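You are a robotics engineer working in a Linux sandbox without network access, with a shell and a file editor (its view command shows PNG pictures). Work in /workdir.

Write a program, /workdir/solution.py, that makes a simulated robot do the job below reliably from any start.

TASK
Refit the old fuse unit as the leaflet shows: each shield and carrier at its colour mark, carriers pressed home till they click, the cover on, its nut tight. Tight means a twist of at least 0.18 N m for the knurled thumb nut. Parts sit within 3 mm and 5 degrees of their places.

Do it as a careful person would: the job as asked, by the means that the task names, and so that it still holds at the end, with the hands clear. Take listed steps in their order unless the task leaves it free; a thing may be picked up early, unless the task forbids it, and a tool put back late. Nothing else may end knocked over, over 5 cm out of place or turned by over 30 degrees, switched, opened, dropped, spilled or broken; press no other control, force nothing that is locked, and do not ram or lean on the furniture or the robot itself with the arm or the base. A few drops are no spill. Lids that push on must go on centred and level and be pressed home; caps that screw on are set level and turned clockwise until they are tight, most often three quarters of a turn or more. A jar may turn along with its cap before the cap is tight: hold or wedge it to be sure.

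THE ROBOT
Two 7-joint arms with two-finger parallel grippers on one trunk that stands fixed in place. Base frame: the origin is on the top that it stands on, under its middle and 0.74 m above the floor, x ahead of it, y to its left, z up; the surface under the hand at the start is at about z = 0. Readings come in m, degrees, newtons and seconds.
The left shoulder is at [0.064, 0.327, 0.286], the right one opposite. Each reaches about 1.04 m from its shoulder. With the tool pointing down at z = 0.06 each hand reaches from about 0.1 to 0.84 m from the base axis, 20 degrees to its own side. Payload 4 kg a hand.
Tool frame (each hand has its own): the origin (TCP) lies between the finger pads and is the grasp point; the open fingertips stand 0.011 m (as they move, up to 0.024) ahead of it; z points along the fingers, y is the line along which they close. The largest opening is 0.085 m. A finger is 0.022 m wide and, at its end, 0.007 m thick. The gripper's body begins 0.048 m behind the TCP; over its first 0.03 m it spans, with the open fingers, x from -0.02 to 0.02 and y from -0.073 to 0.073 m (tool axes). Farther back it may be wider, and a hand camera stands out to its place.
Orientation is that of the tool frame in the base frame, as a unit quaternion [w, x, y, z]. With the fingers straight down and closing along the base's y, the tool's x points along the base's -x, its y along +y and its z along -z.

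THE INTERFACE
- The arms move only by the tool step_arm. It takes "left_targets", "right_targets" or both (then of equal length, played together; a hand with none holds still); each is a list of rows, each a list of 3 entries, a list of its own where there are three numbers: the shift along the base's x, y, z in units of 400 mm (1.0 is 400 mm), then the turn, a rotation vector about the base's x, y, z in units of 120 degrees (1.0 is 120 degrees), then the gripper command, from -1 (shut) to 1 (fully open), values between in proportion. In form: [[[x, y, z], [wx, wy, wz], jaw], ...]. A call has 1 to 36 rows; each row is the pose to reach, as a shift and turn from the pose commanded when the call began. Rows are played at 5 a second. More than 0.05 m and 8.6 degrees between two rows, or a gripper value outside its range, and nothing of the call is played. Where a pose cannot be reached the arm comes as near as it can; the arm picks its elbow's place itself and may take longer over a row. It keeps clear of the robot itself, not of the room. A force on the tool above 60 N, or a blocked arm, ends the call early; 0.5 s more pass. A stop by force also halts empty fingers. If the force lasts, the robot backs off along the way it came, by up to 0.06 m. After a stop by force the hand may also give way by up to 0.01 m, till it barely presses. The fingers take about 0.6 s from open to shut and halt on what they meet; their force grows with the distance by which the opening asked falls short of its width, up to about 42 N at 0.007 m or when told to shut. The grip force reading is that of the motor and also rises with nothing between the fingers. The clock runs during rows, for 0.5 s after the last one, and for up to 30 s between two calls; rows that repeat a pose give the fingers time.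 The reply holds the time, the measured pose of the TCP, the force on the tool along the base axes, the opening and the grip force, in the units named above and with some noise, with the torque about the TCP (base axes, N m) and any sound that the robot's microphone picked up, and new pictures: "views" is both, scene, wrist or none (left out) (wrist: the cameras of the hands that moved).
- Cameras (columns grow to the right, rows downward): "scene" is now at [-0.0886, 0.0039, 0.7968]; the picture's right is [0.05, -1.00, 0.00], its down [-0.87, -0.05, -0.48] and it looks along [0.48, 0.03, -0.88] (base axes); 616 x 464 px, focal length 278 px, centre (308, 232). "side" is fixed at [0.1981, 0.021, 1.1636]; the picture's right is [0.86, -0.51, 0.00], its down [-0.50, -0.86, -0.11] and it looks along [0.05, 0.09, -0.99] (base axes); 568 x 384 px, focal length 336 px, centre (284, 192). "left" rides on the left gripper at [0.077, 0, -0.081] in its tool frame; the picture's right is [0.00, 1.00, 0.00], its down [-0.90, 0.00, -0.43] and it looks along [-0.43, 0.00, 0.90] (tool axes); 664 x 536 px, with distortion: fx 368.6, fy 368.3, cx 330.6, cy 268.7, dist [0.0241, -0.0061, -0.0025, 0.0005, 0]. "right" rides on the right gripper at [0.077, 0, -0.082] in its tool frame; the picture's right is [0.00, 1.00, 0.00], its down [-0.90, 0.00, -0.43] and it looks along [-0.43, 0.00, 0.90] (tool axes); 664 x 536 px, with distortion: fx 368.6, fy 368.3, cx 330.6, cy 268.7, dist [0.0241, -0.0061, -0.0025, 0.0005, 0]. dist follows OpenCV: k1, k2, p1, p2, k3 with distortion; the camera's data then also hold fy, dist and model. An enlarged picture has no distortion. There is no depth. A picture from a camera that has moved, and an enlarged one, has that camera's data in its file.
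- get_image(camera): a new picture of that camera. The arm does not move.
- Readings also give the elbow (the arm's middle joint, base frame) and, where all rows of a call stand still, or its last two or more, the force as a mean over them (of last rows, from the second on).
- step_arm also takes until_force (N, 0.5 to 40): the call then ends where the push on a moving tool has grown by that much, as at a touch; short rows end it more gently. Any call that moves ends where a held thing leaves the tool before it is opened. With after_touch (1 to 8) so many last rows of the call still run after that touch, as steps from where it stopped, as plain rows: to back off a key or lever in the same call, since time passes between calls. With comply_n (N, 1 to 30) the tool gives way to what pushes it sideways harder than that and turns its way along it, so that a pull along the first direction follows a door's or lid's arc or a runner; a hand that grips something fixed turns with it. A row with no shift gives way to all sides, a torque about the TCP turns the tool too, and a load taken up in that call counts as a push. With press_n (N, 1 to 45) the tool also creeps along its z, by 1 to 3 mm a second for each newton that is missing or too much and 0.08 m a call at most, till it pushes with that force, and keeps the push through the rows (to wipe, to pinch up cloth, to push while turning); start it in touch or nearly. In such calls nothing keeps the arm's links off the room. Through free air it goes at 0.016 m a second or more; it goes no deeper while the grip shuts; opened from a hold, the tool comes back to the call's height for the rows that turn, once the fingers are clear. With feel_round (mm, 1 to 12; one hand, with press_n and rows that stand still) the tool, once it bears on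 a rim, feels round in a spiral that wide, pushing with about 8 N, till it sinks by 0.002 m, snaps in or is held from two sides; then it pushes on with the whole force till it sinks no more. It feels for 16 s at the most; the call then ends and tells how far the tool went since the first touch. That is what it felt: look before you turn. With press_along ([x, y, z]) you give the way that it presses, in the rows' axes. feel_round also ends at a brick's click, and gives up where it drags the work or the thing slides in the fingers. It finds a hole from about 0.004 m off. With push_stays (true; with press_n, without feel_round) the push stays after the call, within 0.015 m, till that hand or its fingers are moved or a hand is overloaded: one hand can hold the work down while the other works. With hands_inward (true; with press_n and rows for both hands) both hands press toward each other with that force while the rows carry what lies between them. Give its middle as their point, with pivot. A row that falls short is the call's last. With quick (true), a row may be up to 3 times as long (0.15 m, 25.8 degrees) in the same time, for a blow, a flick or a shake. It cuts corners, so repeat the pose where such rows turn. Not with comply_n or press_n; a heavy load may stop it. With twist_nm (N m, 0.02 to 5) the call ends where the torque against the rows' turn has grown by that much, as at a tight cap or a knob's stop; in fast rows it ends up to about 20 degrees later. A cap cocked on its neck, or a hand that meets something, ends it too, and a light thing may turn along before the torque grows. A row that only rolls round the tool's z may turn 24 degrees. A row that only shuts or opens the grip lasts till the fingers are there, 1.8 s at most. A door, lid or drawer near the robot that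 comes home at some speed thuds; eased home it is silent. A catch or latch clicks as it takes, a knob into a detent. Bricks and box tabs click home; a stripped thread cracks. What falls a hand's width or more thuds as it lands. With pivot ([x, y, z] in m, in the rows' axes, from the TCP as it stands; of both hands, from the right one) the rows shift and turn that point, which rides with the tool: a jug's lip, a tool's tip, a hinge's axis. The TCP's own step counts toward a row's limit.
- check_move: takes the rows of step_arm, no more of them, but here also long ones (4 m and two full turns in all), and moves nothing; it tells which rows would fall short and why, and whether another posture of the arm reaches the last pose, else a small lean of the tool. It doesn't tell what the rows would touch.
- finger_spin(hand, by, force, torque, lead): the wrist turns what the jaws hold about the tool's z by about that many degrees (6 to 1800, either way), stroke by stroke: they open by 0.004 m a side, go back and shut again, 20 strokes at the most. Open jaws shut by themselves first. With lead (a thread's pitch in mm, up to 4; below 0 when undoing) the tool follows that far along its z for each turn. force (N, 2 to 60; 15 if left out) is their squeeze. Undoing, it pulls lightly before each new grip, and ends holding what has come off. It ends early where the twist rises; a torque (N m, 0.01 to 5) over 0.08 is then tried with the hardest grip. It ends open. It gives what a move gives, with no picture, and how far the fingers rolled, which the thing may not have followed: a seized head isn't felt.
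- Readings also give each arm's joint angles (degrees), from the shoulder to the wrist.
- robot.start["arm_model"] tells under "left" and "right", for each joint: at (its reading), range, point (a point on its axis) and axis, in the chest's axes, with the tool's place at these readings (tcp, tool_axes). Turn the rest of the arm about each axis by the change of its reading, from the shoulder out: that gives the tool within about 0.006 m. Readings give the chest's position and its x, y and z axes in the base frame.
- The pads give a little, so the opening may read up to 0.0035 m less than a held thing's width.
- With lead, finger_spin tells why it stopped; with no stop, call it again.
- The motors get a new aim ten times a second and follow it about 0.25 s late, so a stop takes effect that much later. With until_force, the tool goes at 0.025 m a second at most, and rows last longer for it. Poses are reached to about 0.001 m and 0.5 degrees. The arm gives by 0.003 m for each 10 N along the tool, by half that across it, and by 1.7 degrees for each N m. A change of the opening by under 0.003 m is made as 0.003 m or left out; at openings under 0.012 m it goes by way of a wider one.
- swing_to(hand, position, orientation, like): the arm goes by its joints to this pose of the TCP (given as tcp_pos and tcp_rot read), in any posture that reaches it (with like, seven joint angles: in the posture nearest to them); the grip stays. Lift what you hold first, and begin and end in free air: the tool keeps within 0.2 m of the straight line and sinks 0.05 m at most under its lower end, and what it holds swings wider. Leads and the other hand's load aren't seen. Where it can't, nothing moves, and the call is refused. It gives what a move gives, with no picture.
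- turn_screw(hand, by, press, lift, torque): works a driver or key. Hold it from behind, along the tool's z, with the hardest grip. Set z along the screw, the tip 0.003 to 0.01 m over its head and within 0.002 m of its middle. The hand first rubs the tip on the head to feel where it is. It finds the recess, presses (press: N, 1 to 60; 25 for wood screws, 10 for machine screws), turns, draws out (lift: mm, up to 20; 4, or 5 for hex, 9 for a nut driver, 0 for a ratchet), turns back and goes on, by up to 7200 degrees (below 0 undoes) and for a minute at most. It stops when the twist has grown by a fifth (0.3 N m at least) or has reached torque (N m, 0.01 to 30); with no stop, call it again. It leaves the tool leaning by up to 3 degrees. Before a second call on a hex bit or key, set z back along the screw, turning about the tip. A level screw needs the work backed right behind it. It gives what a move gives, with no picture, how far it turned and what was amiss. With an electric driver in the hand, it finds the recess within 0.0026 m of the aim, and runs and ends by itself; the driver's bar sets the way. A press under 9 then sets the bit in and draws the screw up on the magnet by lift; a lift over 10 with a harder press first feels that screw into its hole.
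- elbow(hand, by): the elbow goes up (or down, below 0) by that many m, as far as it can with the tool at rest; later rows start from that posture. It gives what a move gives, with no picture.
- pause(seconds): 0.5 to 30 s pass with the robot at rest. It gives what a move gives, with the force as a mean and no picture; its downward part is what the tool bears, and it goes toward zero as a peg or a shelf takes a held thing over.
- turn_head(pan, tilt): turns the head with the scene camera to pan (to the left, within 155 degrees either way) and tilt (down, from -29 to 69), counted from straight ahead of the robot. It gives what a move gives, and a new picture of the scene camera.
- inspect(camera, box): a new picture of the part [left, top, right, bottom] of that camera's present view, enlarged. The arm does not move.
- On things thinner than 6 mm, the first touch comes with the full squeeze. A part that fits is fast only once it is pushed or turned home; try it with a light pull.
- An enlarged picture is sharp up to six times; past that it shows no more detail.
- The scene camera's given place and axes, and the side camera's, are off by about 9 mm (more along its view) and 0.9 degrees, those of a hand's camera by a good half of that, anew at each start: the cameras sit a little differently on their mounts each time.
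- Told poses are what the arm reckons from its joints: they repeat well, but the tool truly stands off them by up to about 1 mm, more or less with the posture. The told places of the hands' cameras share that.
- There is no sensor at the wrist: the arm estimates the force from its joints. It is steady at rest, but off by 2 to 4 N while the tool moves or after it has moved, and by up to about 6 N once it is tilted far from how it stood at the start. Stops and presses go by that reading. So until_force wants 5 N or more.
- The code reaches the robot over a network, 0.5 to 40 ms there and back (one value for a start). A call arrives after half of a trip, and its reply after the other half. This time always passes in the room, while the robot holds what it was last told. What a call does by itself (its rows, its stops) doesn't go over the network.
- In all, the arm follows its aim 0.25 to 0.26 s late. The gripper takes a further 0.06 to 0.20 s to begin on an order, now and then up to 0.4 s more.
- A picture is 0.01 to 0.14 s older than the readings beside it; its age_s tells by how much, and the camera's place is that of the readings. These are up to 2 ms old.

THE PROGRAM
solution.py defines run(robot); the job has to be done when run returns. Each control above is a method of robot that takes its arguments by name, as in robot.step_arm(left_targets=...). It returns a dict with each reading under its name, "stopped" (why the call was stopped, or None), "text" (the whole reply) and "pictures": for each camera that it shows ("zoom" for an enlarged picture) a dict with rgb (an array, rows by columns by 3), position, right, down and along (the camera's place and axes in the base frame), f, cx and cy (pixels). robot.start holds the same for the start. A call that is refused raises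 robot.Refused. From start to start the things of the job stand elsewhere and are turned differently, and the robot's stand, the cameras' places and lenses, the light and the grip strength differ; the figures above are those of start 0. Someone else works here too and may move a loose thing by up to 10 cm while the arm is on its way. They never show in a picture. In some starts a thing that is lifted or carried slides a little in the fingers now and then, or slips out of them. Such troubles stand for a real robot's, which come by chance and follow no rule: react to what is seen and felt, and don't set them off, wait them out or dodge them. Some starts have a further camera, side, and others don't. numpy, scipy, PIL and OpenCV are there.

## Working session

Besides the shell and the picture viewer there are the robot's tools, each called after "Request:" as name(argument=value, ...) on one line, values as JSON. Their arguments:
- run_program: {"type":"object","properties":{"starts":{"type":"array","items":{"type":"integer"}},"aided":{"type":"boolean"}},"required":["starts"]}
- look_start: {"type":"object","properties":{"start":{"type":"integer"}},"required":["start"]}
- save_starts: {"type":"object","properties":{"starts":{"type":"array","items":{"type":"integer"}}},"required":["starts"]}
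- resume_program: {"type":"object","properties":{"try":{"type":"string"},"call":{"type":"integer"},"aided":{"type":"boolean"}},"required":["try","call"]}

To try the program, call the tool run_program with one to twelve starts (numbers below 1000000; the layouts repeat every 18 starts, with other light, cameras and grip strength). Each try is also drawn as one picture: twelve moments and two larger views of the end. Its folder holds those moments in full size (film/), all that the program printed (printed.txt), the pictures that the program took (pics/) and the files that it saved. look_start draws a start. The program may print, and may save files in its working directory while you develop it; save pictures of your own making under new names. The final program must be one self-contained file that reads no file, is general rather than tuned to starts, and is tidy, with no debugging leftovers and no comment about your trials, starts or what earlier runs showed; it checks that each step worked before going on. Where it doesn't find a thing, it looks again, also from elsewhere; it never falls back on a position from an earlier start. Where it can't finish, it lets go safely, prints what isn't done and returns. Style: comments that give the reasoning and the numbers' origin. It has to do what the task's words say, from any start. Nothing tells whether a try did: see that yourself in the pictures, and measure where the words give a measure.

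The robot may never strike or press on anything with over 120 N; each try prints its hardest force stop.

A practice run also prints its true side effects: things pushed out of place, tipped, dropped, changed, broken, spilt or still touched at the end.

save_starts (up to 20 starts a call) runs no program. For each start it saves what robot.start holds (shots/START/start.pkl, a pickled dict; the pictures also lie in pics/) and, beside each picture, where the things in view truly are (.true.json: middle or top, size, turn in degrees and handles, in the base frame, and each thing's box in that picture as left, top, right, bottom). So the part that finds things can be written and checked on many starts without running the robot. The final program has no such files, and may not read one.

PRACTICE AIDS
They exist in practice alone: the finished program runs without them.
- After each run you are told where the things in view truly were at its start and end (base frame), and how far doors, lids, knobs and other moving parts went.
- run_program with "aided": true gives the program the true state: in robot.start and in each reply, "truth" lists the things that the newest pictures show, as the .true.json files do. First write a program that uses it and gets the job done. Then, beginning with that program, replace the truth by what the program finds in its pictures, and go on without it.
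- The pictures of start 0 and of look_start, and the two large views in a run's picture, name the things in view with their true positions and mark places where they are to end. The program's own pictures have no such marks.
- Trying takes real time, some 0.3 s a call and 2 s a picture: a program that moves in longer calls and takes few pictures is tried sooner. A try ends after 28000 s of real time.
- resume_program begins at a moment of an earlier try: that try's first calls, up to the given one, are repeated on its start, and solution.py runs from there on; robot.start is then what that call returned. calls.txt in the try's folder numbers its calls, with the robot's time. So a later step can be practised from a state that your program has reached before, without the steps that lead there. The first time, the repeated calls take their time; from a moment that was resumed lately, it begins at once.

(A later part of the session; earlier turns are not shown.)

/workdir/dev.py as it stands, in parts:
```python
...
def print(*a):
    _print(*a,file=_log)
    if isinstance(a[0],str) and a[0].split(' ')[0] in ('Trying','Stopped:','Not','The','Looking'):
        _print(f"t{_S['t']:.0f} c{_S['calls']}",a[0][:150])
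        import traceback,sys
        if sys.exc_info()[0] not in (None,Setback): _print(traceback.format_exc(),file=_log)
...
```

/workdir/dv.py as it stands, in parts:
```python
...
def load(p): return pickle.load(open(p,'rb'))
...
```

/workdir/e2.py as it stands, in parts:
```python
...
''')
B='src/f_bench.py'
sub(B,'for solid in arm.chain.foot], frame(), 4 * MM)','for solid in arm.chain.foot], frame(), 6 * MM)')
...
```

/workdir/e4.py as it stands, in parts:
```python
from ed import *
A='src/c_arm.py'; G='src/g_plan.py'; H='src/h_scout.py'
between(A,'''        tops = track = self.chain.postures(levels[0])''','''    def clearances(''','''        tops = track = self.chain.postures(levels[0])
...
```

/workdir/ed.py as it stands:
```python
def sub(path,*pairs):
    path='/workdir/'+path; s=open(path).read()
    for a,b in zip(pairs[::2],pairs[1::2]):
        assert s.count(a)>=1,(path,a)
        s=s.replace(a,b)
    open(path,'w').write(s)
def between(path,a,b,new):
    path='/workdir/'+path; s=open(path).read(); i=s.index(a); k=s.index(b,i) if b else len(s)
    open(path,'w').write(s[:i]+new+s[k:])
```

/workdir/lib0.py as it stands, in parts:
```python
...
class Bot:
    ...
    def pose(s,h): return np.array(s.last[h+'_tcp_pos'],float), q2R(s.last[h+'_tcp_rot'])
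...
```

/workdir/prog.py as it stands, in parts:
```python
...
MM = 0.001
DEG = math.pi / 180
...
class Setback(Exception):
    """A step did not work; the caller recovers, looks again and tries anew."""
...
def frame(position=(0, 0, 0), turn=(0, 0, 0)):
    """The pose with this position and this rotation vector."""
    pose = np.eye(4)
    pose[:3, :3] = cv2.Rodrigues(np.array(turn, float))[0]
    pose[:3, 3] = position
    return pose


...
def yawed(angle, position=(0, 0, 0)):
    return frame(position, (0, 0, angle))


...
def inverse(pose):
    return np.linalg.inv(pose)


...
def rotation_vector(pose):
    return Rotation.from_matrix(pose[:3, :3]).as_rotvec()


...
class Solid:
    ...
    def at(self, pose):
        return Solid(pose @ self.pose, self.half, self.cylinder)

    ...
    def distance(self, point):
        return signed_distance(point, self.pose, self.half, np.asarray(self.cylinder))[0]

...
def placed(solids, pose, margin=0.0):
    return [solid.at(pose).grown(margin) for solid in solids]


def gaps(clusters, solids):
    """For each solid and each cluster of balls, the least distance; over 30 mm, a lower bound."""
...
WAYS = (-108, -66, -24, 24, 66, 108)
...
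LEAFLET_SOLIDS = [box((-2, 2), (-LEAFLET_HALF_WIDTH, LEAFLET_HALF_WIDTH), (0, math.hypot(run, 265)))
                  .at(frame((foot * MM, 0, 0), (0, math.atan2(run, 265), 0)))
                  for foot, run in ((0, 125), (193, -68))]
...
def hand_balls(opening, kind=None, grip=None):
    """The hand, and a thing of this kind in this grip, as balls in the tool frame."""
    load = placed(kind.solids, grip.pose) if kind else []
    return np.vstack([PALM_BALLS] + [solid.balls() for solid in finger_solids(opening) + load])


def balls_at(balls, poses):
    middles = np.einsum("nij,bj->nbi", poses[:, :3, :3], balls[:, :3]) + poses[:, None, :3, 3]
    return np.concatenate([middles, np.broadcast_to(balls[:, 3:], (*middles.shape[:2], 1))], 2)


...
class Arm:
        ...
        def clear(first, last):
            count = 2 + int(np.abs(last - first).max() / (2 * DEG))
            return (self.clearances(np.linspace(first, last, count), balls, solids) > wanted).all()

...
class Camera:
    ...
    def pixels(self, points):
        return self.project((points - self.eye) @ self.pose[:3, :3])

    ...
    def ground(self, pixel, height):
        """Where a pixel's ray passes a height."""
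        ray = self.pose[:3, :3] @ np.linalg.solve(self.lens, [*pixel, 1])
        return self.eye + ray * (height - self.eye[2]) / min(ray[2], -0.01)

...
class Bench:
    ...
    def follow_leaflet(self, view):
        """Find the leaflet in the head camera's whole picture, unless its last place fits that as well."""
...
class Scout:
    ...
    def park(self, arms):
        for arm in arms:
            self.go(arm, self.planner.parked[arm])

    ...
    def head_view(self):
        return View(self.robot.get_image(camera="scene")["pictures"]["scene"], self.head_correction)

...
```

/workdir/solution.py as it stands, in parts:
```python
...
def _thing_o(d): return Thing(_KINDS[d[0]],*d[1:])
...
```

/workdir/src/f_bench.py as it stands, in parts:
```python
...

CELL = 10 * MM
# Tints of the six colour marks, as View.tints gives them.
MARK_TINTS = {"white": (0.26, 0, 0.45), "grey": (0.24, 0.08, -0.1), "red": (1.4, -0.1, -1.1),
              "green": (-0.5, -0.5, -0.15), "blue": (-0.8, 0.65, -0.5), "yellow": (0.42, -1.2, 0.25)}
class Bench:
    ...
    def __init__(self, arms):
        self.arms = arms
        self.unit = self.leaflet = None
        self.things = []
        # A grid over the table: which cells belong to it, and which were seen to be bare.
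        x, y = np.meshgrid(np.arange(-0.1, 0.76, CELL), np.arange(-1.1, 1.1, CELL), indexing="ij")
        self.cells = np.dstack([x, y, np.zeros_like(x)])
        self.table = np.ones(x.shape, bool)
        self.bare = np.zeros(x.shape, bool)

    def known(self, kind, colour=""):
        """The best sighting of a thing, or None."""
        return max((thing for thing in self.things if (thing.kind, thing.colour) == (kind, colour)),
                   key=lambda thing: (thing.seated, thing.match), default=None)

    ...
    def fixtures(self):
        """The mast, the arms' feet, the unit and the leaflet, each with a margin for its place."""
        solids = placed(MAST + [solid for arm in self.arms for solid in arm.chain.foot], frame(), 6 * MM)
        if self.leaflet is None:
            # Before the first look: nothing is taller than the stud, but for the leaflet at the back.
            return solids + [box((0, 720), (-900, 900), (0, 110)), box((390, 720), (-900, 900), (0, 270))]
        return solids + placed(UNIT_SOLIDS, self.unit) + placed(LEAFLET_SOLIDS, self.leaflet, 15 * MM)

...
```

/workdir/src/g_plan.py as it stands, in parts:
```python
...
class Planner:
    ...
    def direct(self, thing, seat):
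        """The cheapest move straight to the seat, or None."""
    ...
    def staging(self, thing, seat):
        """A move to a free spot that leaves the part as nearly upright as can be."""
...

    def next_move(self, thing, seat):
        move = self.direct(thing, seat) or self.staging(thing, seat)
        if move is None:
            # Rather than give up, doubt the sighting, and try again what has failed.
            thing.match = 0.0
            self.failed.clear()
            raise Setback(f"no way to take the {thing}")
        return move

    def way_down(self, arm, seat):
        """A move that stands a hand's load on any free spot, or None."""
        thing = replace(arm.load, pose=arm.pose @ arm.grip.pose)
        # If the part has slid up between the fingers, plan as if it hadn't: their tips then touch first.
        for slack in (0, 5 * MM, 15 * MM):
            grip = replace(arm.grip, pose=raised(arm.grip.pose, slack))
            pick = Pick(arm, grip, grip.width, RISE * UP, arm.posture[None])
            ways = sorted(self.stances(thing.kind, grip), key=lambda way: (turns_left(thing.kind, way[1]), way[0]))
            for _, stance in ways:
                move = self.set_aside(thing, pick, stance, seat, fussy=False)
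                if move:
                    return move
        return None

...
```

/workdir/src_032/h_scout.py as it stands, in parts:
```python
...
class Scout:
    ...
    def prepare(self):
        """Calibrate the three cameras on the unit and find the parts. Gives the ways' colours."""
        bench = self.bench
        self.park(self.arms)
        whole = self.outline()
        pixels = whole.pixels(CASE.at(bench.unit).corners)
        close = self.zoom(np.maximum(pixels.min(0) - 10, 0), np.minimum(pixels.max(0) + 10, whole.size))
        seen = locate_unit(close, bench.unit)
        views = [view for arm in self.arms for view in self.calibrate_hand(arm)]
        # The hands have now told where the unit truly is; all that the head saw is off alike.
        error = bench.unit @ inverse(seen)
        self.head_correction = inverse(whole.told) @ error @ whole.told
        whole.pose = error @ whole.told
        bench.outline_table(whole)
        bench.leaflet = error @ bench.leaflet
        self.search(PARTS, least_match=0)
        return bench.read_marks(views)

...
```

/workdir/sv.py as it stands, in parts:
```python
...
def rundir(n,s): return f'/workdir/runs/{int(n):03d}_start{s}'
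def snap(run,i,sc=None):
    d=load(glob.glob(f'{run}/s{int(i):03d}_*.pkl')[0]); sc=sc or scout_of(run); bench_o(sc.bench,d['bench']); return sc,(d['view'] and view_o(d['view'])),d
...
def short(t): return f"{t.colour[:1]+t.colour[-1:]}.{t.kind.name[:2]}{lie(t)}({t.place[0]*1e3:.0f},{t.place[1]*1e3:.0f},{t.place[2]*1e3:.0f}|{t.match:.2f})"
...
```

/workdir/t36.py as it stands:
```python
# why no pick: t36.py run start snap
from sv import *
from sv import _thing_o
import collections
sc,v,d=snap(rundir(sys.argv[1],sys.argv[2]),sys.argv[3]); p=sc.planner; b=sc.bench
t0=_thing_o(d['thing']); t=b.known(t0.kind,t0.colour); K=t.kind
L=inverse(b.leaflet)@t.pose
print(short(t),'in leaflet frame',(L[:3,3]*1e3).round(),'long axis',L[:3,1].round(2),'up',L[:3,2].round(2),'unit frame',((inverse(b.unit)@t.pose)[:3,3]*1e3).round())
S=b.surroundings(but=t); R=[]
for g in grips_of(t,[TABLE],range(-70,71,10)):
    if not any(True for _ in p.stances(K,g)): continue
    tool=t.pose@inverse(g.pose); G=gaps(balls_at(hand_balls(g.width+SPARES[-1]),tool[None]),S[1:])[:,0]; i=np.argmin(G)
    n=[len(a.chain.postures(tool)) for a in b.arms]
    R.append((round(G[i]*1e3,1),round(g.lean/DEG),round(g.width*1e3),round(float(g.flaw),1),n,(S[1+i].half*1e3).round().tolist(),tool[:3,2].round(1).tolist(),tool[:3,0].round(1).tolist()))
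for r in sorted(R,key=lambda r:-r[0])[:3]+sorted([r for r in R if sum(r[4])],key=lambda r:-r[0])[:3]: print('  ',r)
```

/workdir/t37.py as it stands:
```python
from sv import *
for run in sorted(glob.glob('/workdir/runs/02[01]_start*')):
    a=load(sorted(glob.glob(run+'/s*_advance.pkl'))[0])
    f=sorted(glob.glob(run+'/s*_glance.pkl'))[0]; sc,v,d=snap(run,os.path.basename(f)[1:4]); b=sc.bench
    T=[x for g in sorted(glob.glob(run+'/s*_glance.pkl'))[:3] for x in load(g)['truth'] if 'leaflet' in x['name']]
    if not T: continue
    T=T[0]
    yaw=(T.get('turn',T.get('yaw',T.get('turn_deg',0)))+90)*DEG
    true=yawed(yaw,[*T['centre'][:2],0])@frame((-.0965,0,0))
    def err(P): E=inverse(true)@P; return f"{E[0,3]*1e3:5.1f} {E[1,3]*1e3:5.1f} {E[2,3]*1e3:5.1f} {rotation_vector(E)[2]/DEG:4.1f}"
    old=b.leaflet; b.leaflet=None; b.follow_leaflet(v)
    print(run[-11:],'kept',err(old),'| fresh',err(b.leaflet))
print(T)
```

```bash
cd /workdir && cat src/e_find.py
```

```text
# ---------------------------------------------------------------------------- finding things

def sight_unit(view, near=None):
    """The unit's rough pose: a cream face with a dark switch at one end, and the table round it."""
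    middle = np.array([0.3, 0, FACE_HEIGHT]) if near is None else near[:3, 3]
    camera, classes = view.top_view(view.classes, middle, *((0.7, 5 * MM) if near is None else (0.33, 2 * MM)))
    evidence = layers(classes, {CREAM: 1, PALE: 0.2, TEAL: -1, SHADE: -1}, {BROWN: 1, RED: 1, CREAM: -1, TEAL: -1},
                      dict.fromkeys(HUES, 1))
    face = Solid(frame((*CASE.pose[:2, 3], 0)), CASE.half * [1, 1, 0])
    patches = [(face.grown(np.array([0.04, 0.04, 0])), (-0.3, 0, 0)), (face, (1, 0, 0)), (SWITCH, (0, 2, 0))]
    patches += [(mark, (0, 0, 3)) for mark in MARKS]
    poses = ([yawed(yaw * DEG, middle) for yaw in range(0, 360, 3)] if near is None
             else [near @ yawed(yaw * DEG) for yaw in np.arange(-4, 4.5, 1)])
    score, pose = best_pose(camera, evidence, patches, poses)
    return pose if score * camera.grain(middle) ** 2 > 0.012 else None    # a third of the face's area


def sight_leaflet(view, classes):
    """The leaflet's pose, by its foot: a white band with the table before it and at both ends."""
    middle = np.array([0.5, 0, 0])
    camera, classes = view.top_view(classes, middle, 0.75, 4 * MM)
    evidence = layers(classes, {TEAL: -1, SHADE: -1, PALE: 1, CREAM: 0.5})
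    width = LEAFLET_HALF_WIDTH
    patches = [(box((-30, 20), (-width - 30, width + 30), (0, 0)), -0.4), (box((0, 30), (-width, width), (0, 0)), 1)]
    score, pose = best_pose(camera, evidence, patches, [yawed(yaw * DEG, middle) for yaw in range(-40, 41, 2)])
    return pose if score * camera.grain(middle) ** 2 > 0.008 else None    # 0.019 with all of it in view


def locate_unit(view, near):
    """The unit's exact pose in the view of a camera that may be off by a centimetre and a degree."""
    # An error along the view changes the unit's size in the picture, so several heights are tried.
    for height in (0, -8, 8, -16, 16):
        pose = sight_unit(view, raised(near, height * MM))
        if pose is None:
            continue
        for tilt in (0.3, 0.9, 0.9):
            pose, share = fit_edges(view, UNIT_EDGES, pose, spread_of((3, 3, 8), (tilt, tilt, 1)),
                                    lambda at: placed([STUD, SWITCH, LEVER], at, MM))
        # A true fit takes in nearly all edges; one that is a pocket's width off at one end, about half.
        if share > 0.75:
            return pose
    raise Setback("the unit cannot be made out")


def calibrate(sightings, unit):
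    """A hand camera's correction and the unit's true pose, from where several views show the unit.

    The camera is off by about 5 mm and half a degree. The unit lies level at a known height.
    Each view adds errors of its own, mostly from the arm's posture.
    """
    spread = np.append(spread_of((5, 5, 5), (0.6, 0.6, 0.6)), spread_of((30, 30, 0.3), (0.03, 0.03, 3)))
    noise = spread_of((0.4, 0.4, 0.4), (0.2, 0.1, 0.1))

    def unknowns(shares):
        values = shares * spread
        return frame(values[:3], values[3:6]), nudged(unit, values[6:])

    def misses(shares):
        correction, pose = unknowns(shares)
        steps = [inverse(pose) @ view.told @ correction @ inverse(view.pose) @ seen for view, seen in sightings]
        return np.concatenate([shares] + [np.append(step[:3, 3], rotation_vector(step)) / noise for step in steps])

    return unknowns(least_squares(misses, np.zeros(12)).x)


def fit_thing(view, kind, pose, spread, screens=(), axes=np.eye(4)):
    """Refine a thing's pose by its edges."""
    return fit_edges(view, kind.edges, pose, spread, lambda at: [*placed(kind.cores, at), *screens], axes)


def fit_load(view, kind, tool, held, opening, lifted):
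    """How a held part sits in the tool frame, or None if that can't be seen.

    The pads centre it and square it, but it may slide and turn between them. To the slanting camera
    a slide along the fingers looks much like one across them. So the place across them is taken while
    the part still stands at its known height, and what changes once it is lifted is put down to its
    weight. What lies behind it has edges too, so the fit is begun from several places.
    """
    screens = placed(finger_solids(opening), tool, 0.5 * MM)
    if lifted:
        searches = [(itertools.product((0,), (-1, 1, 3), (0,)), spread_of((0.4, 0.4, 2), (0.2, 2, 0.2))),
                    (itertools.product(range(-12, 13, 3), (-3, 0, 3, 7, 11), (-24, -12, 0, 12, 24)),
                     spread_of((2, 0.5, 3), (0.2, 6, 0.2)))]
    else:
        searches = [(itertools.product((-2, 0, 2), (0,), (0,)), spread_of((1.5, 0.5, 0.3), (0.2, 1.5, 0.2)))]
    for starts, spread in searches:
        fits = [fit_thing(view, kind, tool @ nudged(held, spread_of((x, 0, z), (0, turn, 0))), spread, screens, tool)
                for x, z, turn in starts]
        pose, share = max(fits, key=lambda fit: fit[1])
        if share > 0.6:
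            return inverse(tool) @ pose
    return None


def coverage(view, evidence, solids):
    """The mean evidence within the solids' outline where there is any, and the share where there is."""
    within = evidence[view.silhouette([solid.grown(-view.grain(solid.pose[:3, 3])) for solid in solids])]
    whole = cv2.contourArea(view.hull(solids[0].corners))
    known = np.count_nonzero(within)
    return within.sum() / max(known, 1), min(known / max(0.8 * whole, 1), 1)


@dataclass
class Blob:
    """A patch of one colour in a picture."""
    area: int
    middle: np.ndarray
    extent: int
    cut_off: float       # the share of its outline that borders on what can't be seen


def blobs(classes, hue):
    """The patches of a colour, largest first, without the thin fringes that edges have."""
    mask = cv2.morphologyEx((classes == hue).astype(np.uint8), cv2.MORPH_OPEN, np.ones((4, 4), np.uint8))
    unseen = np.pad(classes == UNKNOWN, 5, constant_values=True)
    _, labels, stats, middles = cv2.connectedComponentsWithStats(mask)
    for index in 1 + np.argsort(-stats[1:, cv2.CC_STAT_AREA]):
        hull = cv2.convexHull(cv2.findNonZero((labels == index).astype(np.uint8)))
        ring = np.zeros(unseen.shape, np.uint8)
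        cv2.polylines(ring, [hull + 5], True, 1, 8)
        cv2.fillConvexPoly(ring, hull + 5, 0)
        yield Blob(stats[index, cv2.CC_STAT_AREA], middles[index], max(stats[index, 2:4]), unseen[ring > 0].mean())


def sight_large(view, classes, kind, known):
    """The cover or the holder, if enough of it shows. Its last known pose is tried first."""
    own, likely = (BROWN, {PALE: 0.6, CREAM: 0.6, WOOD: 0.2}) if kind is COVER else (WOOD, {BROWN: 0.2})
    table = {TEAL: -1, SHADE: -1, own: 1, **likely}
    evidence = layers(classes, table)[..., 0]
    height = kind.half[2]
    starts = [] if known is None else [known.pose]
    for blob in itertools.islice(blobs(classes, own), 2):
        place = view.ground(blob.middle, height)
        if blob.area * view.grain(place) ** 2 > 0.004:
            camera, seen = view.top_view(classes, place, 0.27, 2.5 * MM)
            patches = [(kind.solids[0].grown(8 * MM), -0.5), (kind.solids[0], 1)]
            pose = best_pose(camera, layers(seen, table), patches,
                             [yawed(yaw * DEG, place) for yaw in range(0, 180, 5)])[1]
            starts.append(best_pose(camera, layers(seen, table), patches,
                                    [pose @ yawed(yaw * DEG) for yaw in range(-3, 4)])[1])
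    for start in starts:
        pose, share = fit_thing(view, kind, start, spread_of((5, 5, 0.5), (0.1, 0.1, 3)))
        filled, shown = coverage(view, evidence, placed(kind.solids, pose))
        if filled > 0.6 and share > 0.35 and shown > (0.15 if known and start is known.pose else 0.5):
            return Thing(kind, "", pose, share * shown, view.grain(pose[:3, 3]))
    return None


def slotted(view, pose):
    """Whether a flat shield in this pose shows its two slots.

    By its outline a shield is easily taken for an upright carrier, whose top bears print instead.
    """
    x, y = np.meshgrid(np.arange(-9.0, 10), np.arange(-23.0, 24))
    face = np.dstack([x, y, np.full_like(x, 6 * np.sign(pose[2, 2]))]) * MM
    darkness = -view.sample(view.image.max(2), carried(pose, face)).astype(np.float32)
    slots = np.float32((np.abs(x) < 5.5) & (np.abs(np.abs(y) - 15) < 2))[2:-2, 2:-2]
    return cv2.matchTemplate(darkness, slots, cv2.TM_CCOEFF_NORMED).max() > 0.68


def collared(view, pose):
    """Whether a nut that lies flat in this pose has its collar up; then it would not take the thread.

    Its outline is the same either way. But its top is plain, while the collar draws a ring: along
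    the radii, the log brightness bends by up to 0.04 on the one and by 0.09 or more on the other.
    """
    spokes = np.column_stack([circle(24), np.zeros(24)])[:, None] * np.arange(5, 11.1, 0.5)[:, None] * MM
    pixels = view.pixels(pose[:3, 3] + NUT.half[2] * UP + spokes).astype(np.float32)
    light = np.log(cv2.remap(cv2.GaussianBlur(view.image.sum(2), (0, 0), 0.6), pixels, None, cv2.INTER_LINEAR) + 30)
    return np.median(np.abs(light[:, 4:] + light[:, :-4] - 2 * light[:, 2:-2]).max(1)) > 0.065


def explain_blob(view, classes, hue, kinds, blob, stands):
    """The part, and its way of lying, that best accounts for a patch of colour."""
    own = (PALE, CREAM) if hue == PALE else (hue,)
    body = {TEAL: -1, SUPPORT: -1, WOOD: -1, CREAM: -1, SHADE: 0.2 if hue == PALE else -1, **dict.fromkeys(own, 1)}
    # The blades are thin, yet they alone tell a lying carrier from an upright one, so brass weighs much.
    blade = {TEAL: -0.5, YELLOW: 1 if hue == YELLOW else 3, WOOD: 2, BROWN: 1}
    centre = view.ground(blob.middle, 20 * MM)
    camera, seen = view.top_view(classes, centre, blob.extent * view.grain(centre) / 2 + 45 * MM, 1.5 * MM)
    evidence = layers(seen, body, blade)
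    guesses = []
    for kind in kinds:
        # A ring round the body counts against more of the same colour. The drawing gains half
        # a pixel all round, so the body is drawn that much smaller.
        patches = [(kind.solids[0].grown(3 * MM), (-0.5, 0)), *((solid, (0, 1)) for solid in kind.solids[1:]),
                   (kind.solids[0].grown(-0.6 * MM), (1, 0))]
        for rest in kind.rests:
            for place, yaws, odds in stands(view, kind, rest, blob.middle):
                score, pose = best_pose(camera, evidence, patches, [yawed(yaw, place) @ rest for yaw in yaws])
                guesses.append((score * odds, kind, rest, pose))
    guesses = sorted((guess for guess in guesses if guess[0] > 0), key=lambda guess: -guess[0])[:4]
    found = []
    evidence = layers(classes, body)[..., 0]
    for score, kind, rest, pose in guesses:
        spread = spread_of((3, 3, 0.3), (0.3, 0.3, 8))
        pose, share = fit_thing(view, kind, pose, spread)
        if kind is NUT and rest is FLAT and collared(view, pose):
            pose, share = fit_thing(view, NUT, NUT.resting(OVER, *pose[:2, 3], NUT.lowest(pose)), spread)
        filled, shown = coverage(view, evidence, [kind.solids[0].at(pose)])
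        flat_shield = kind is SHIELD and rest is FLAT
        if filled > 0.5 and shown > 0.5 and (not flat_shield or slotted(view, pose)):
            whole = min(shown / 0.9, 1) * min(1.15 - 1.5 * blob.cut_off, 1)
            match = share * filled * whole * score / guesses[0][0]
            found.append((match + 0.3 * flat_shield, Thing(kind, HUES.get(hue, ""), pose, match, view.grain(centre))))
    return max(found, key=lambda entry: entry[0])[1] if found else None


def whiteness(view, thing):
    """About 2 for a white part and -2 for a grey one, by its upper face.

    Against the table round it, white measures 0.2 to 0.5 in log brightness and grey -0.2 to 0.
    White is also the warmer: 0.27 in log red/blue, to grey's 0.19. In a very bright picture
    white loses both leads, but it alone burns out.
    """
    solid = thing.solids()[0]
    corners = solid.grown(-2 * MM).corners
    top = np.zeros(view.size[::-1], np.uint8)
    fill(top, view.hull(corners[np.argsort(corners[:, 2])[4:]]), 1)
    face, table = view.tints[top > 0], view.tints[view.silhouette([solid.grown(45 * MM)]) & view.table]
    if not len(face):
        return 0.0
    red, blue, light = np.median(face[face[:, 2] >= np.median(face[:, 2])], 0)
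    light -= np.percentile(table[:, 2], 70) if len(table) else 0
    burnt = (view.image[top > 0].min(1) > 240).mean()
    return float((light - 0.1) / 0.2 + (red - blue - 0.23) / 0.04 + 2.5 * burnt)


def sight_parts(view, classes, stands, hue, kinds):
    """The parts of one colour class, and of these kinds, in a view. What is found is wiped out of `classes`."""
    things = []
    # Two parts of one class may run together in one patch, hence the second pass.
    for _ in range(2):
        for blob in blobs(classes, hue):
            grain = view.grain(view.ground(blob.middle, 20 * MM))
            if blob.area * grain ** 2 < 300 * MM * MM or blob.extent * grain > 0.17 or blob.cut_off > 0.45:
                continue
            thing = explain_blob(view, classes, hue, kinds, blob, stands)
            if thing is not None and thing.match > 0.35:
                if hue == PALE:
                    thing.add_shades((whiteness(view, thing),))
                thing.colour = "" if thing.kind is NUT else thing.colour
                classes[view.silhouette(thing.solids(2.5 * MM))] = UNKNOWN
                things.append(thing)
        if not things:
            break
    return things
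```

```bash
cd /workdir && export OMP_NUM_THREADS=1 OPENBLAS_NUM_THREADS=1 && python3 build.py && python3 t37.py 2>&1 | tail -26; sed -n 160,177p src/b_models.py; cat ed.py
```

```text
021_start13 kept  -4.7   4.2  17.1 -0.2 | fresh   7.3  -0.2   0.0  2.0
021_start15 kept  15.8 -20.4 -16.8 -0.5 | fresh   6.0  -7.3   0.0 -0.0
[]
POCKETS = [box((x - 13.5, x + 13.5), (-26.5, 26.5), (-4, 0)) for x in WAYS]
SLOTS = [box((x - 6, x + 6), (y - 2.4, y + 2.4), (-4, -4)) for x in WAYS for y in BLADE_SPOTS]
UNIT_SOLIDS = [CASE, BOARD, SWITCH, LEVER, STUD, *RIBS]
UNIT_EDGES = np.concatenate([patch_edges(patch) for patch in MARKS + POCKETS + SLOTS])

# The leaflet leans on its stand like a tent, 420 wide, 193 deep and 265 high. Its frame stands on
# the middle of its front foot, x away from the robot.
LEAFLET_HALF_WIDTH = 210
LEAFLET_SOLIDS = [box((-2, 2), (-LEAFLET_HALF_WIDTH, LEAFLET_HALF_WIDTH), (0, math.hypot(run, 265)))
                  .at(frame((foot * MM, 0, 0), (0, math.atan2(run, 265), 0)))
                  for foot, run in ((0, 125), (193, -68))]

# The robot's own mast: foot, ball joint, bracket, pole and head.
MAST = [post(51, (0, 36)), post(36, (36, 90)), box((-130, 74), (-24, 24), (82, 108)),
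        rod((0.02, 0, 0.1), (-0.13, 0, 0.75), 0.025), box((-200, -30), (-90, 90), (720, 880))]
TABLE = box((-100, 800), (-1300, 1300), (-100, 0))
WALL = box((765, 900), (-1500, 1500), (0, 1500))
CLUTTER = box((-100, 800), (-1300, 1300), (0, 60))    # any loose thing, seen or not, is lower
def sub(path,*pairs):
    path='/workdir/'+path; s=open(path).read()
    for a,b in zip(pairs[::2],pairs[1::2]):
        assert s.count(a)>=1,(path,a)
        s=s.replace(a,b)
    open(path,'w').write(s)
def between(path,a,b,new):
    path='/workdir/'+path; s=open(path).read(); i=s.index(a); k=s.index(b,i) if b else len(s)
    open(path,'w').write(s[:i]+new+s[k:])
```

```bash
cd /workdir && ls runs | tr '\n' ' ' | cut -c1-3000; echo; ls runs/028_start30 | grep -v '^s[0-9]' ; ls shots | tr '\n' ' '; python3 - <<'E'
import json,glob
f=sorted(glob.glob('/workdir/shots/0/pics/*scene*.true.json')+glob.glob('/workdir/shots/0/*scene*.true.json'))
print(f)
d=json.load(open(f[0]))
d=d if isinstance(d,list) else d.get('things',d)
print([x for x in d if 'leaflet' in x['name'] or 'stand' in x['name']])
E
```

```text
002_start0 003_start0 004_start0 005_start0 006_start0 007_start0 008_start0 010_start0 010_start5 010_start7 011_start0 011_start3 012_start0 013_start0 013_start5 013_start7 014_start5 015_start5 016_start0 016_start1 016_start2 016_start3 016_start4 016_start5 017_start1 018_start1 019_start1 020_start10 020_start11 020_start6 020_start7 020_start8 020_start9 021_start12 021_start13 021_start14 021_start15 021_start16 021_start17 022_start17 023_start17 024_start17 025_start17 026_start9 027_start18 027_start19 027_start20 027_start21 027_start22 027_start23 027_start24 027_start25 027_start26 027_start27 027_start28 027_start29 028_start30 028_start31 028_start32 028_start33 028_start34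 028_start35 028_start36 028_start37 028_start38 028_start39 028_start40 028_start41 029_start42 029_start43 029_start44 029_start45 029_start46 029_start47 029_start48 029_start49 029_start50 029_start51 029_start52 029_start53 030_start45 031_start45 032_start54 032_start55 032_start56 032_start57 032_start58 032_start59 032_start60 032_start61 032_start62 032_start63 032_start64 032_start65 033_start30 034_start31 035_start31 036_start32 037_start35 

calls.txt
film
film.png
log.txt
pics
printed.txt
solution.py
start.pkl
0 1 10 11 12 13 14 15 16 17 18 19 2 20 21 22 23 24 25 26 27 28 29 3 30 31 32 33 34 35 4 5 6 7 8 9 ['/workdir/shots/0/pics/000_scene.true.json']
[{'name': 'fuse unit leaflet', 'centre': [0.564, 0.055, 0.133], 'size': [0.42, 0.193, 0.265], 'yaw': -98.0, 'tilt': 0, 'foot_top_z': [0.0, 0.265], 'box': [238, 96, 372, 209]}]
```

```bash
cd /workdir && export OMP_NUM_THREADS=1 OPENBLAS_NUM_THREADS=1 && cat > t38.py <<'E'
# leaflet error of a fresh sighting, truth from the saved start of the same layout
from sv import *
import json
for run in sorted(glob.glob('/workdir/runs/02[0178]_start*')):
    s=int(run.split('start')[1]); f=f'/workdir/shots/{s if s<36 else s%18}/pics/000_scene.true.json'
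    T=json.load(open(f)); T=T if isinstance(T,list) else T['things']
    T=[x for x in T if 'leaflet' in x['name']]
    G=sorted(glob.glob(run+'/s*_glance.pkl'))
    if not T or not G: continue
    T=T[0]; sc,v,d=snap(run,os.path.basename(G[0])[1:4]); b=sc.bench
    yaw=((T['yaw']+90+90)%180-90)*DEG
    true=yawed(yaw,[*T['centre'][:2],0])@frame((-.0965,0,0))
    def err(P): E=inverse(true)@P; return f"{E[0,3]*1e3:5.1f} {E[1,3]*1e3:5.1f} {E[2,3]*1e3:5.1f} {rotation_vector(E)[2]/DEG:4.1f}"
    old=b.leaflet; b.leaflet=None; b.follow_leaflet(v)
    print(run[-11:],'kept',err(old),'| fresh',err(b.leaflet))
E
python3 t38.py 2>&1 | tail -40; sed -n 1,200p src/d_sight.py | grep -n "def best_pose" ; sed -n '/^def best_pose/,/^def /p' src/d_sight.py; sed -n '/def top_view/,/    def /p' src/d_sight.py
```

```text
020_start10 kept  -5.4   1.5  16.3  0.6 | fresh   8.7  -5.4   0.0  1.0
020_start11 kept   7.0   2.1   1.8 -2.1 | fresh   6.2   1.7   0.0  0.0
/020_start6 kept   9.4  -1.8  -1.7  1.3 | fresh   6.5   0.4   0.0  1.0
/020_start7 kept  -1.8   3.1  13.0  0.1 | fresh   6.5  -1.0   0.0  0.0
/020_start8 kept  -3.2   2.4  11.1 -0.0 | fresh   6.3   3.9   0.0 -0.0
/020_start9 kept  13.1  -0.9  -7.6  0.2 | fresh   8.0   3.9   0.0 -1.0
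021_start12 kept  17.1   1.6 -15.8  0.5 | fresh   6.8   1.5   0.0  0.0
021_start13 kept  -4.7   4.2  17.1 -0.2 | fresh   7.3  -0.2   0.0  2.0
021_start14 kept  17.0  -6.1 -13.9 -0.7 | fresh   6.5  -7.0   0.0  1.0
021_start15 kept  15.8 -20.4 -16.8 -0.5 | fresh   6.0  -7.3   0.0 -0.0
021_start16 kept   9.0   2.5  -6.6 -0.6 | fresh   3.5  -0.0   0.0  0.0
021_start17 kept   9.8   1.0  -7.8 -0.3 | fresh   5.5   6.0   0.0  0.0
027_start18 kept  13.4  10.7  -9.7 -0.3 | fresh   6.3   9.5   0.0  0.0
027_start19 kept   7.8   8.6  -1.2 -0.2 | fresh   4.1   2.6   0.0  0.0
027_start20 kept  -2.2  -3.7   8.7  1.1 | fresh   4.7   6.5   0.0  1.0
027_start21 kept   1.8   5.1   8.6  0.9 | fresh   6.5   1.4   0.0  1.0
027_start22 kept   1.6   2.3   4.0 -0.9 | fresh   6.7   0.5   0.0  0.0
027_start23 kept  13.4  -1.6  -9.9 -0.1 | fresh   3.5   1.4   0.0 -1.0
027_start24 kept  -1.6   0.9  15.1  1.1 | fresh   6.4   4.4   0.0  1.0
027_start25 kept   6.1  -1.5  -2.6  0.0 | fresh   6.5  -1.0   0.0  0.0
027_start26 kept   6.5   2.3   3.0  2.0 | fresh   6.3   3.9   0.0 -0.0
027_start27 kept  -3.9   1.7  14.9  0.9 | fresh   7.4  -0.1   0.0  1.0
027_start28 kept  -2.3  -1.2   9.4  1.0 | fresh   5.1  -1.0   0.0  1.0
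027_start29 kept   8.4   3.2  -1.4 -0.2 | fresh   6.4  -2.3   0.0  0.0
028_start30 kept  11.7  -1.6  -8.3  0.2 | fresh   6.8   1.5   0.0  0.0
028_start31 kept   2.4   0.0   6.4  1.6 | fresh   7.6  -4.2   0.0  2.0
028_start32 kept  -6.8  -0.4  19.6  2.1 | fresh   6.5  -7.0   0.0  1.0
028_start33 kept  -4.6   1.1  15.0 -0.8 | fresh   5.0  -7.1   0.0 -0.0
028_start34 kept   4.9   0.9   0.7 -0.1 | fresh   7.5   4.0   0.0  0.0
028_start35 kept   2.6   1.5   6.0  0.1 | fresh   5.5   2.0   0.0  0.0
028_start36 kept  11.4   7.3  -6.4 -0.3 | fresh   7.0   4.6   0.0  0.0
028_start37 kept   6.9   7.7   1.6  0.0 | fresh   4.1   2.6   0.0  0.0
028_start38 kept  -0.3  -1.3   8.3  1.6 | fresh   3.9  -6.2   0.0  1.0
028_start39 kept  -7.5   1.4  16.7 -0.5 | fresh   6.5   1.4   0.0 -1.0
028_start40 kept   5.6   2.5   4.5 -1.4 | fresh   6.7   0.5   0.0  0.0
028_start41 kept   7.2  -0.2  -1.7  0.2 | fresh   7.5  -2.6   0.0  1.0
164:def best_pose(camera, evidence, patches, poses):
def best_pose(camera, evidence, patches, poses):
    """Slide a drawing in each of these poses: the best score, and the pose that it was slid to."""
    slides = [(*slide(camera, evidence, [(solid.at(pose), weights) for solid, weights in patches]), pose)
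              for pose in poses]
    score, shift, pose = max(slides, key=lambda found: found[0])
    place = pose[:3, 3]
    return score, frame(camera.ground(camera.pixels(place) + shift, place[2]) - place) @ pose


def layers(classes, *tables):
    def top_view(self, layer, middle, half_width, grain):
        """A camera at the same eye that looks straight down on a square, and the layer as it sees it.

        In its picture a thing keeps its shape when it is shifted on the table, so one drawing
        of the thing can be slid over the picture.
        """
        size = 2 * round(half_width / grain)
        focal = (self.eye[2] - middle[2]) / grain
        camera = Camera(frame_of(self.eye, (1, 0, 0), -UP), np.diag([focal, focal, 1.0]), (size, size))
        camera.lens[:2, 2] = size / 2 - camera.pixels(middle)
        warp = self.lens @ self.pose[:3, :3].T @ camera.pose[:3, :3] @ inverse(camera.lens)
        return camera, cv2.warpPerspective(layer, warp, camera.size,
                                           flags=cv2.INTER_NEAREST | cv2.WARP_INVERSE_MAP)


class View(Camera):
    """A picture without lens distortion, and the camera that took it."""

    def __init__(self, picture, correction=None):
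```

```bash
cd /workdir && export OMP_NUM_THREADS=1 OPENBLAS_NUM_THREADS=1 && python3 - <<'E'
from ed import *
sub('src/h_scout.py',
'''        error = bench.unit @ inverse(seen)
''','''        error, foot = bench.unit @ inverse(seen), whole.pixels(bench.leaflet[:3, 3])
''',
'''        bench.leaflet = error @ bench.leaflet
''','''        bench.leaflet = yawed(rotation_vector(error @ bench.leaflet)[2], whole.ground(foot, 0))
''')
sub('src/f_bench.py',
'''CELL = 10 * MM
''','''CELL = 10 * MM
LEAFLET_MARGINS = (15 * MM, 7 * MM, 0)    # the best first; the head camera places the leaflet to about 7 mm
''',
'''        self.unit = self.leaflet = None
''','''        self.unit = self.leaflet = None
        self.leaflet_margin = LEAFLET_MARGINS[0]
''',
'placed(LEAFLET_SOLIDS, self.leaflet, 15 * MM)','placed(LEAFLET_SOLIDS, self.leaflet, self.leaflet_margin)')
between('src/g_plan.py','    def next_move(','    def way_down(','''    def next_move(self, thing, seat):
        """A part's next move. For one that lies at the leaflet's foot, the hand goes as near that as it must."""
        bench = self.bench
        by_leaflet = LEAFLET_SOLIDS[0].at(bench.leaflet).distance(thing.place) < 0.08
        for bench.leaflet_margin in LEAFLET_MARGINS if by_leaflet else LEAFLET_MARGINS[:1]:
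            move = self.direct(thing, seat) or self.staging(thing, seat)
            bench.leaflet_margin = LEAFLET_MARGINS[0]
            if move:
                return move
        # Rather than give up, doubt the sighting, and try again what has failed.
        thing.match = 0.0
        self.failed.clear()
        raise Setback(f"no way to take the {thing}")

''')
E
python3 build.py; cat sv.py | head -60; cat > t39.py <<'E'
# plan for the stuck parts with a fresh leaflet: t39.py run start snap
from sv import *
from sv import _thing_o
import time,json
for r,s,i in (a.split(':') for a in sys.argv[1:]):
    sc,v,d=snap(rundir(r,s),i); p=sc.planner; b=sc.bench
    t0=_thing_o(d['thing']); t=b.known(t0.kind,t0.colour); K=t.kind
    T=json.load(open(f'/workdir/shots/{s}/pics/000_scene.true.json')); T=T if isinstance(T,list) else T['things']
    T=[x for x in T if 'leaflet' in x['name']][0]
    b.leaflet=yawed(((T['yaw']+180)%180-90)*DEG,[*T['centre'][:2],0])@frame((-.0965+.006,0,0))
    L=inverse(b.leaflet)@t.pose
    seat=b.unit@frame((WAYS[2]*MM,0,K.seat_height)); c=time.process_time()
    try: m=p.next_move(t,seat); out=(m.pick.arm.side,m.final,round(m.pick.grip.lean/DEG),round(m.pick.grip.width*1e3),round(float(m.pick.grip.flaw),2), round(gaps(balls_at(hand_balls(m.pick.opening),(t.pose@inverse(m.pick.grip.pose))[None]),placed(LEAFLET_SOLIDS,b.leaflet)).min()*1e3,1))
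    except Setback as e: out=e
    print(r,s,i,short(t),(L[:3,3]*1e3).round(),L[:3,1].round(2),L[:3,2].round(2),out,round(time.process_time()-c,1),'s')
E
python3 t39.py 35:31:55 35:31:64 35:31:67 36:32:202 36:32:250
```

```text
# offline: load snapshots
from dv import *
exec(open('/workdir/snap.py').read())
import os
class R: Refused=KeyError
def scout_of(run):
    r=R(); r.start=load(f'{run}/start.pkl'); return Scout(r)
def rundir(n,s): return f'/workdir/runs/{int(n):03d}_start{s}'
def snap(run,i,sc=None):
    d=load(glob.glob(f'{run}/s{int(i):03d}_*.pkl')[0]); sc=sc or scout_of(run); bench_o(sc.bench,d['bench']); return sc,(d['view'] and view_o(d['view'])),d
def lie(t):
    z=t.pose[2,:3]; i=np.argmax(np.abs(z)); return 'SEF'[i] if i<2 or z[2]>0 else 'O'
def short(t): return f"{t.colour[:1]+t.colour[-1:]}.{t.kind.name[:2]}{lie(t)}({t.place[0]*1e3:.0f},{t.place[1]*1e3:.0f},{t.place[2]*1e3:.0f}|{t.match:.2f})"
def wire(im,v,solids,col=(255,0,255),k=1):
    for s in solids:
        c=s.corners; n=len(c)//2
        if (((c-v.eye)@v.pose[:3,2])<0.01).any(): continue
        p=np.rint(((v.pixels(c)+.5)*k-.5)*8).astype(int)
        for i in range(n):
            for a,b in ((i,(i+1)%n),(n+i,n+(i+1)%n))+(((i,n+i),) if n==4 else ()): cv2.line(im,tuple(map(int,p[a])),tuple(map(int,p[b])),col,1,cv2.LINE_AA,3)
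def show(sc,v,things):
    im=bgr(v)
    for t in things: wire(im,v,t.solids())
    return im
if __name__=='__main__':
    run=rundir(sys.argv[1],sys.argv[2]); ims=[]
    for i in sys.argv[3:]:
        sc,v,d=snap(run,i); c=sc.bench.cleaned(v); f=sc.bench.study(v,**d.get('k',{})); print(i,' '.join(map(short,f))); ims+=[show(sc,v,f),cls(c)]
    sheet(ims,4 if len(ims)>2 else 2,sc=0.7 if len(ims)>2 else 1)
35 31 55 gy.shF(433,-28,6|0.00) [  6. 236.   6.] [-0.84  0.54 -0.  ] [-0.  0.  1.] no way to take the grey shield 1.5 s
35 31 64 rd.shF(394,-27,6|0.00) [-33. 235.   6.] [-0.52  0.85  0.  ] [-0. -0.  1.] ('left', False, 0, 52, 1.65, np.float64(9.0)) 0.8 s
35 31 67 yw.shF(386,-139,6|0.00) [-33. 123.   6.] [-0.48 -0.88 -0.  ] [-0. -0.  1.] ('left', False, 0, 52, 1.65, np.float64(1.7)) 1.2 s
36 32 202 we.caS(445,196,11|0.00) [-35. 162.  11.] [ 0.1   0.99 -0.  ] [ 0.99 -0.1  -0.  ] ('left', False, 0, 48, 0.0, np.float64(19.8)) 0.5 s
36 32 250 be.caS(473,14,11|0.00) [-42. -21.  11.] [-0.7  -0.71  0.  ] [-0.71  0.7  -0.  ] ('right', False, 50, 48, 1.0, np.float64(16.7)) 1.9 s
```

```bash
cd /workdir && export OMP_NUM_THREADS=1 OPENBLAS_NUM_THREADS=1 && sed -e 's/^L=inverse/import json\nT=json.load(open(f"\/workdir\/shots\/{sys.argv[2]}\/pics\/000_scene.true.json")); T=T if isinstance(T,list) else T["things"]; T=[x for x in T if "leaflet" in x["name"]][0]; b.leaflet=yawed(((T["yaw"]+180)%180-90)*DEG,[*T["centre"][:2],0])@frame((-.0905,0,0)); b.leaflet_margin=0\nL=inverse/' t36.py > t40.py && python3 t40.py 35 31 55; python3 - <<'E'
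from sv import *
sc,v,d=snap(rundir(35,31),55); print([short(t) for t in sc.bench.things if not t.seated], sc.bench.unit[:3,3], len(d['bench'].get('failed',[])))
E
ls runs/035_start31 | grep -n "s05" 
```

```text
gy.shF(433,-28,6|0.00) in leaflet frame [  6. 236.   6.] long axis [-0.84  0.54 -0.  ] up [-0.  0.  1.] unit frame [-97. 138. -36.]
   (np.float64(4.4), 0, 26, 1.6, [8, 9], [2.0, 210.0, 147.0], [0.0, -0.0, -1.0], [-0.8, 0.6, -0.0])
   (np.float64(3.1), 0, 26, 1.0, [8, 9], [136.0, 38.0, 23.0], [0.0, -0.0, -1.0], [-0.8, 0.6, -0.0])
   (np.float64(2.7), 10, 52, 2.3, [9, 7], [2.0, 210.0, 147.0], [-0.1, -0.1, -1.0], [-0.6, -0.8, 0.2])
   (np.float64(4.4), 0, 26, 1.6, [8, 9], [2.0, 210.0, 147.0], [0.0, -0.0, -1.0], [-0.8, 0.6, -0.0])
   (np.float64(3.1), 0, 26, 1.0, [8, 9], [136.0, 38.0, 23.0], [0.0, -0.0, -1.0], [-0.8, 0.6, -0.0])
   (np.float64(2.7), 10, 52, 2.3, [9, 7], [2.0, 210.0, 147.0], [-0.1, -0.1, -1.0], [-0.6, -0.8, 0.2])
['yw.caF(348,-404,34|0.85)', 'gn.caS(129,-434,11|0.92)', 'gy.caS(130,-501,11|0.74)', '.nuF(247,-620,10|0.91)', '.coF(427,155,20|0.82)', 'rd.shF(352,363,6|1.00)', 'gy.shF(433,-28,6|0.00)', 'yw.shF(386,-139,6|0.75)', 'we.shF(189,-24,6|0.86)', 'be.caF(348,-512,33|0.73)', 'we.caF(348,-459,33|0.72)', '.hoF(307,-459,9|0.79)', 'rd.caS(164,-348,11|0.89)'] [ 0.3  -0.12  0.04] 0
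56:s050_study.pkl
57:s051_study.pkl
58:s052_study.pkl
59:s053_study.pkl
60:s054_study.pkl
61:s055_noplan.pkl
62:s056_advance.pkl
63:s057_glance.pkl
64:s058_study.pkl
65:s059_load.pkl
```

```bash
cd /workdir && export OMP_NUM_THREADS=1 OPENBLAS_NUM_THREADS=1 && python3 - <<'E'
from ed import *
sub('src/f_bench.py','LEAFLET_MARGINS = (15 * MM, 7 * MM, 0)    # the best first; the head camera places the leaflet to about 7 mm\n',
'''# What is kept from the leaflet, the best first. It is placed to about 7 mm, and being loose it may be brushed.
LEAFLET_MARGINS = (15 * MM, 7 * MM, 1 * MM, -4 * MM)
''')
E
python3 build.py; python3 t39.py 35:31:55 35:31:64 35:31:67 36:32:202 36:32:250
```

```text
35 31 55 gy.shF(433,-28,6|0.00) [  6. 236.   6.] [-0.84  0.54 -0.  ] [-0.  0.  1.] ('right', False, 0, 26, 0.0, np.float64(0.1)) 1.7 s
35 31 64 rd.shF(394,-27,6|0.00) [-33. 235.   6.] [-0.52  0.85  0.  ] [-0. -0.  1.] ('left', False, 0, 52, 1.65, np.float64(9.0)) 0.7 s
35 31 67 yw.shF(386,-139,6|0.00) [-33. 123.   6.] [-0.48 -0.88 -0.  ] [-0. -0.  1.] ('left', False, 10, 52, 1.0, np.float64(-1.1)) 1.7 s
36 32 202 we.caS(445,196,11|0.00) [-35. 162.  11.] [ 0.1   0.99 -0.  ] [ 0.99 -0.1  -0.  ] ('left', False, 0, 48, 0.0, np.float64(19.8)) 0.5 s
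36 32 250 be.caS(473,14,11|0.00) [-42. -21.  11.] [-0.7  -0.71  0.  ] [-0.71  0.7  -0.  ] ('right', False, 50, 48, 1.0, np.float64(16.7)) 1.8 s
```

```bash
cd /workdir && export OMP_NUM_THREADS=1 OPENBLAS_NUM_THREADS=1 && sed -i 's/LEAFLET_MARGINS = (15 \* MM, 7 \* MM, 1 \* MM, -4 \* MM)/LEAFLET_MARGINS = (15 * MM, 7 * MM, 0, -4 * MM)/' src/f_bench.py && python3 mkres2.py 28:30:a 28:31:a 28:32:c 28:33:c 28:34:v 28:35:v && cat > x3.py <<'E'
# dev only: the resumed state holds the leaflet as the older version placed it; sight it anew
_body0=_body
def _body(j):
    j.park(j.arms); j.bench.leaflet=None; j.bench.follow_leaflet(j.head_view()); _body0(j)
E
python3 build.py snap.py dev.py res.py x2.py x3.py
```

```text
28:30:a resume at call 36 t 96.2
28:31:a resume at call 42 t 106.9
28:32:c resume at call 262 t 413.2
28:33:c resume at call 218 t 355.1
28:34:v resume at call 765 t 1285.1
28:35:v resume at call 608 t 1010.9
```

Request:
resume_program(try="runs/028_start31", call=42, aided=true)

```text
start 31: the program ran to its end; ended at 915 s after 480 calls; force stops 0; side effects: none; picture: runs/038_start31/film.png
truly, at the start (base frame, m): fuse shield middle [0.163, -0.034, 0.006], turned 18.0 degrees; fuse shield middle [0.352, 0.363, 0.006], turned 171.0 degrees; fuse shield middle [0.068, 0.1, 0.006], turned 137.0 degrees; fuse shield middle [0.209, 0.114, 0.006], turned -165.0 degrees; fuse shield middle [0.289, 0.315, 0.006], turned -15.0 degrees; fuse shield middle [0.278, 0.222, 0.006], turned 172.0 degrees; fuse cover middle [0.425, 0.154, 0.029], turned -75.0 degrees; fuse carrier middle [0.346, -0.458, 0.026], turned -90.0 degrees; fuse carrier middle [0.164, -0.34, 0.011], turned 84.0 degrees; fuse carrier middle [0.346, -0.511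, 0.026], turned -90.0 degrees; fuse carrier middle [0.119, -0.436, 0.011], turned -169.0 degrees; fuse carrier middle [0.129, -0.51, 0.011], turned -93.0 degrees; fuse carrier middle [0.346, -0.405, 0.026], turned -90.0 degrees; knurled thumb nut middle [0.245, -0.62, 0.008], turned -59.0 degrees; fuse unit leaflet middle [0.501, -0.27, 0.133], turned -94.0 degrees; carrier holder middle [0.305, -0.458, 0.011], turned -90.0 degrees
truly, at the end (base frame, m): 
t822 c415 Trying again: the red shield has slid in the fingers
t836 c425 Trying again: the spot for the red shield is not free
t849 c436 Trying again: the spot for the red shield is not free
t915 c480 The end
```

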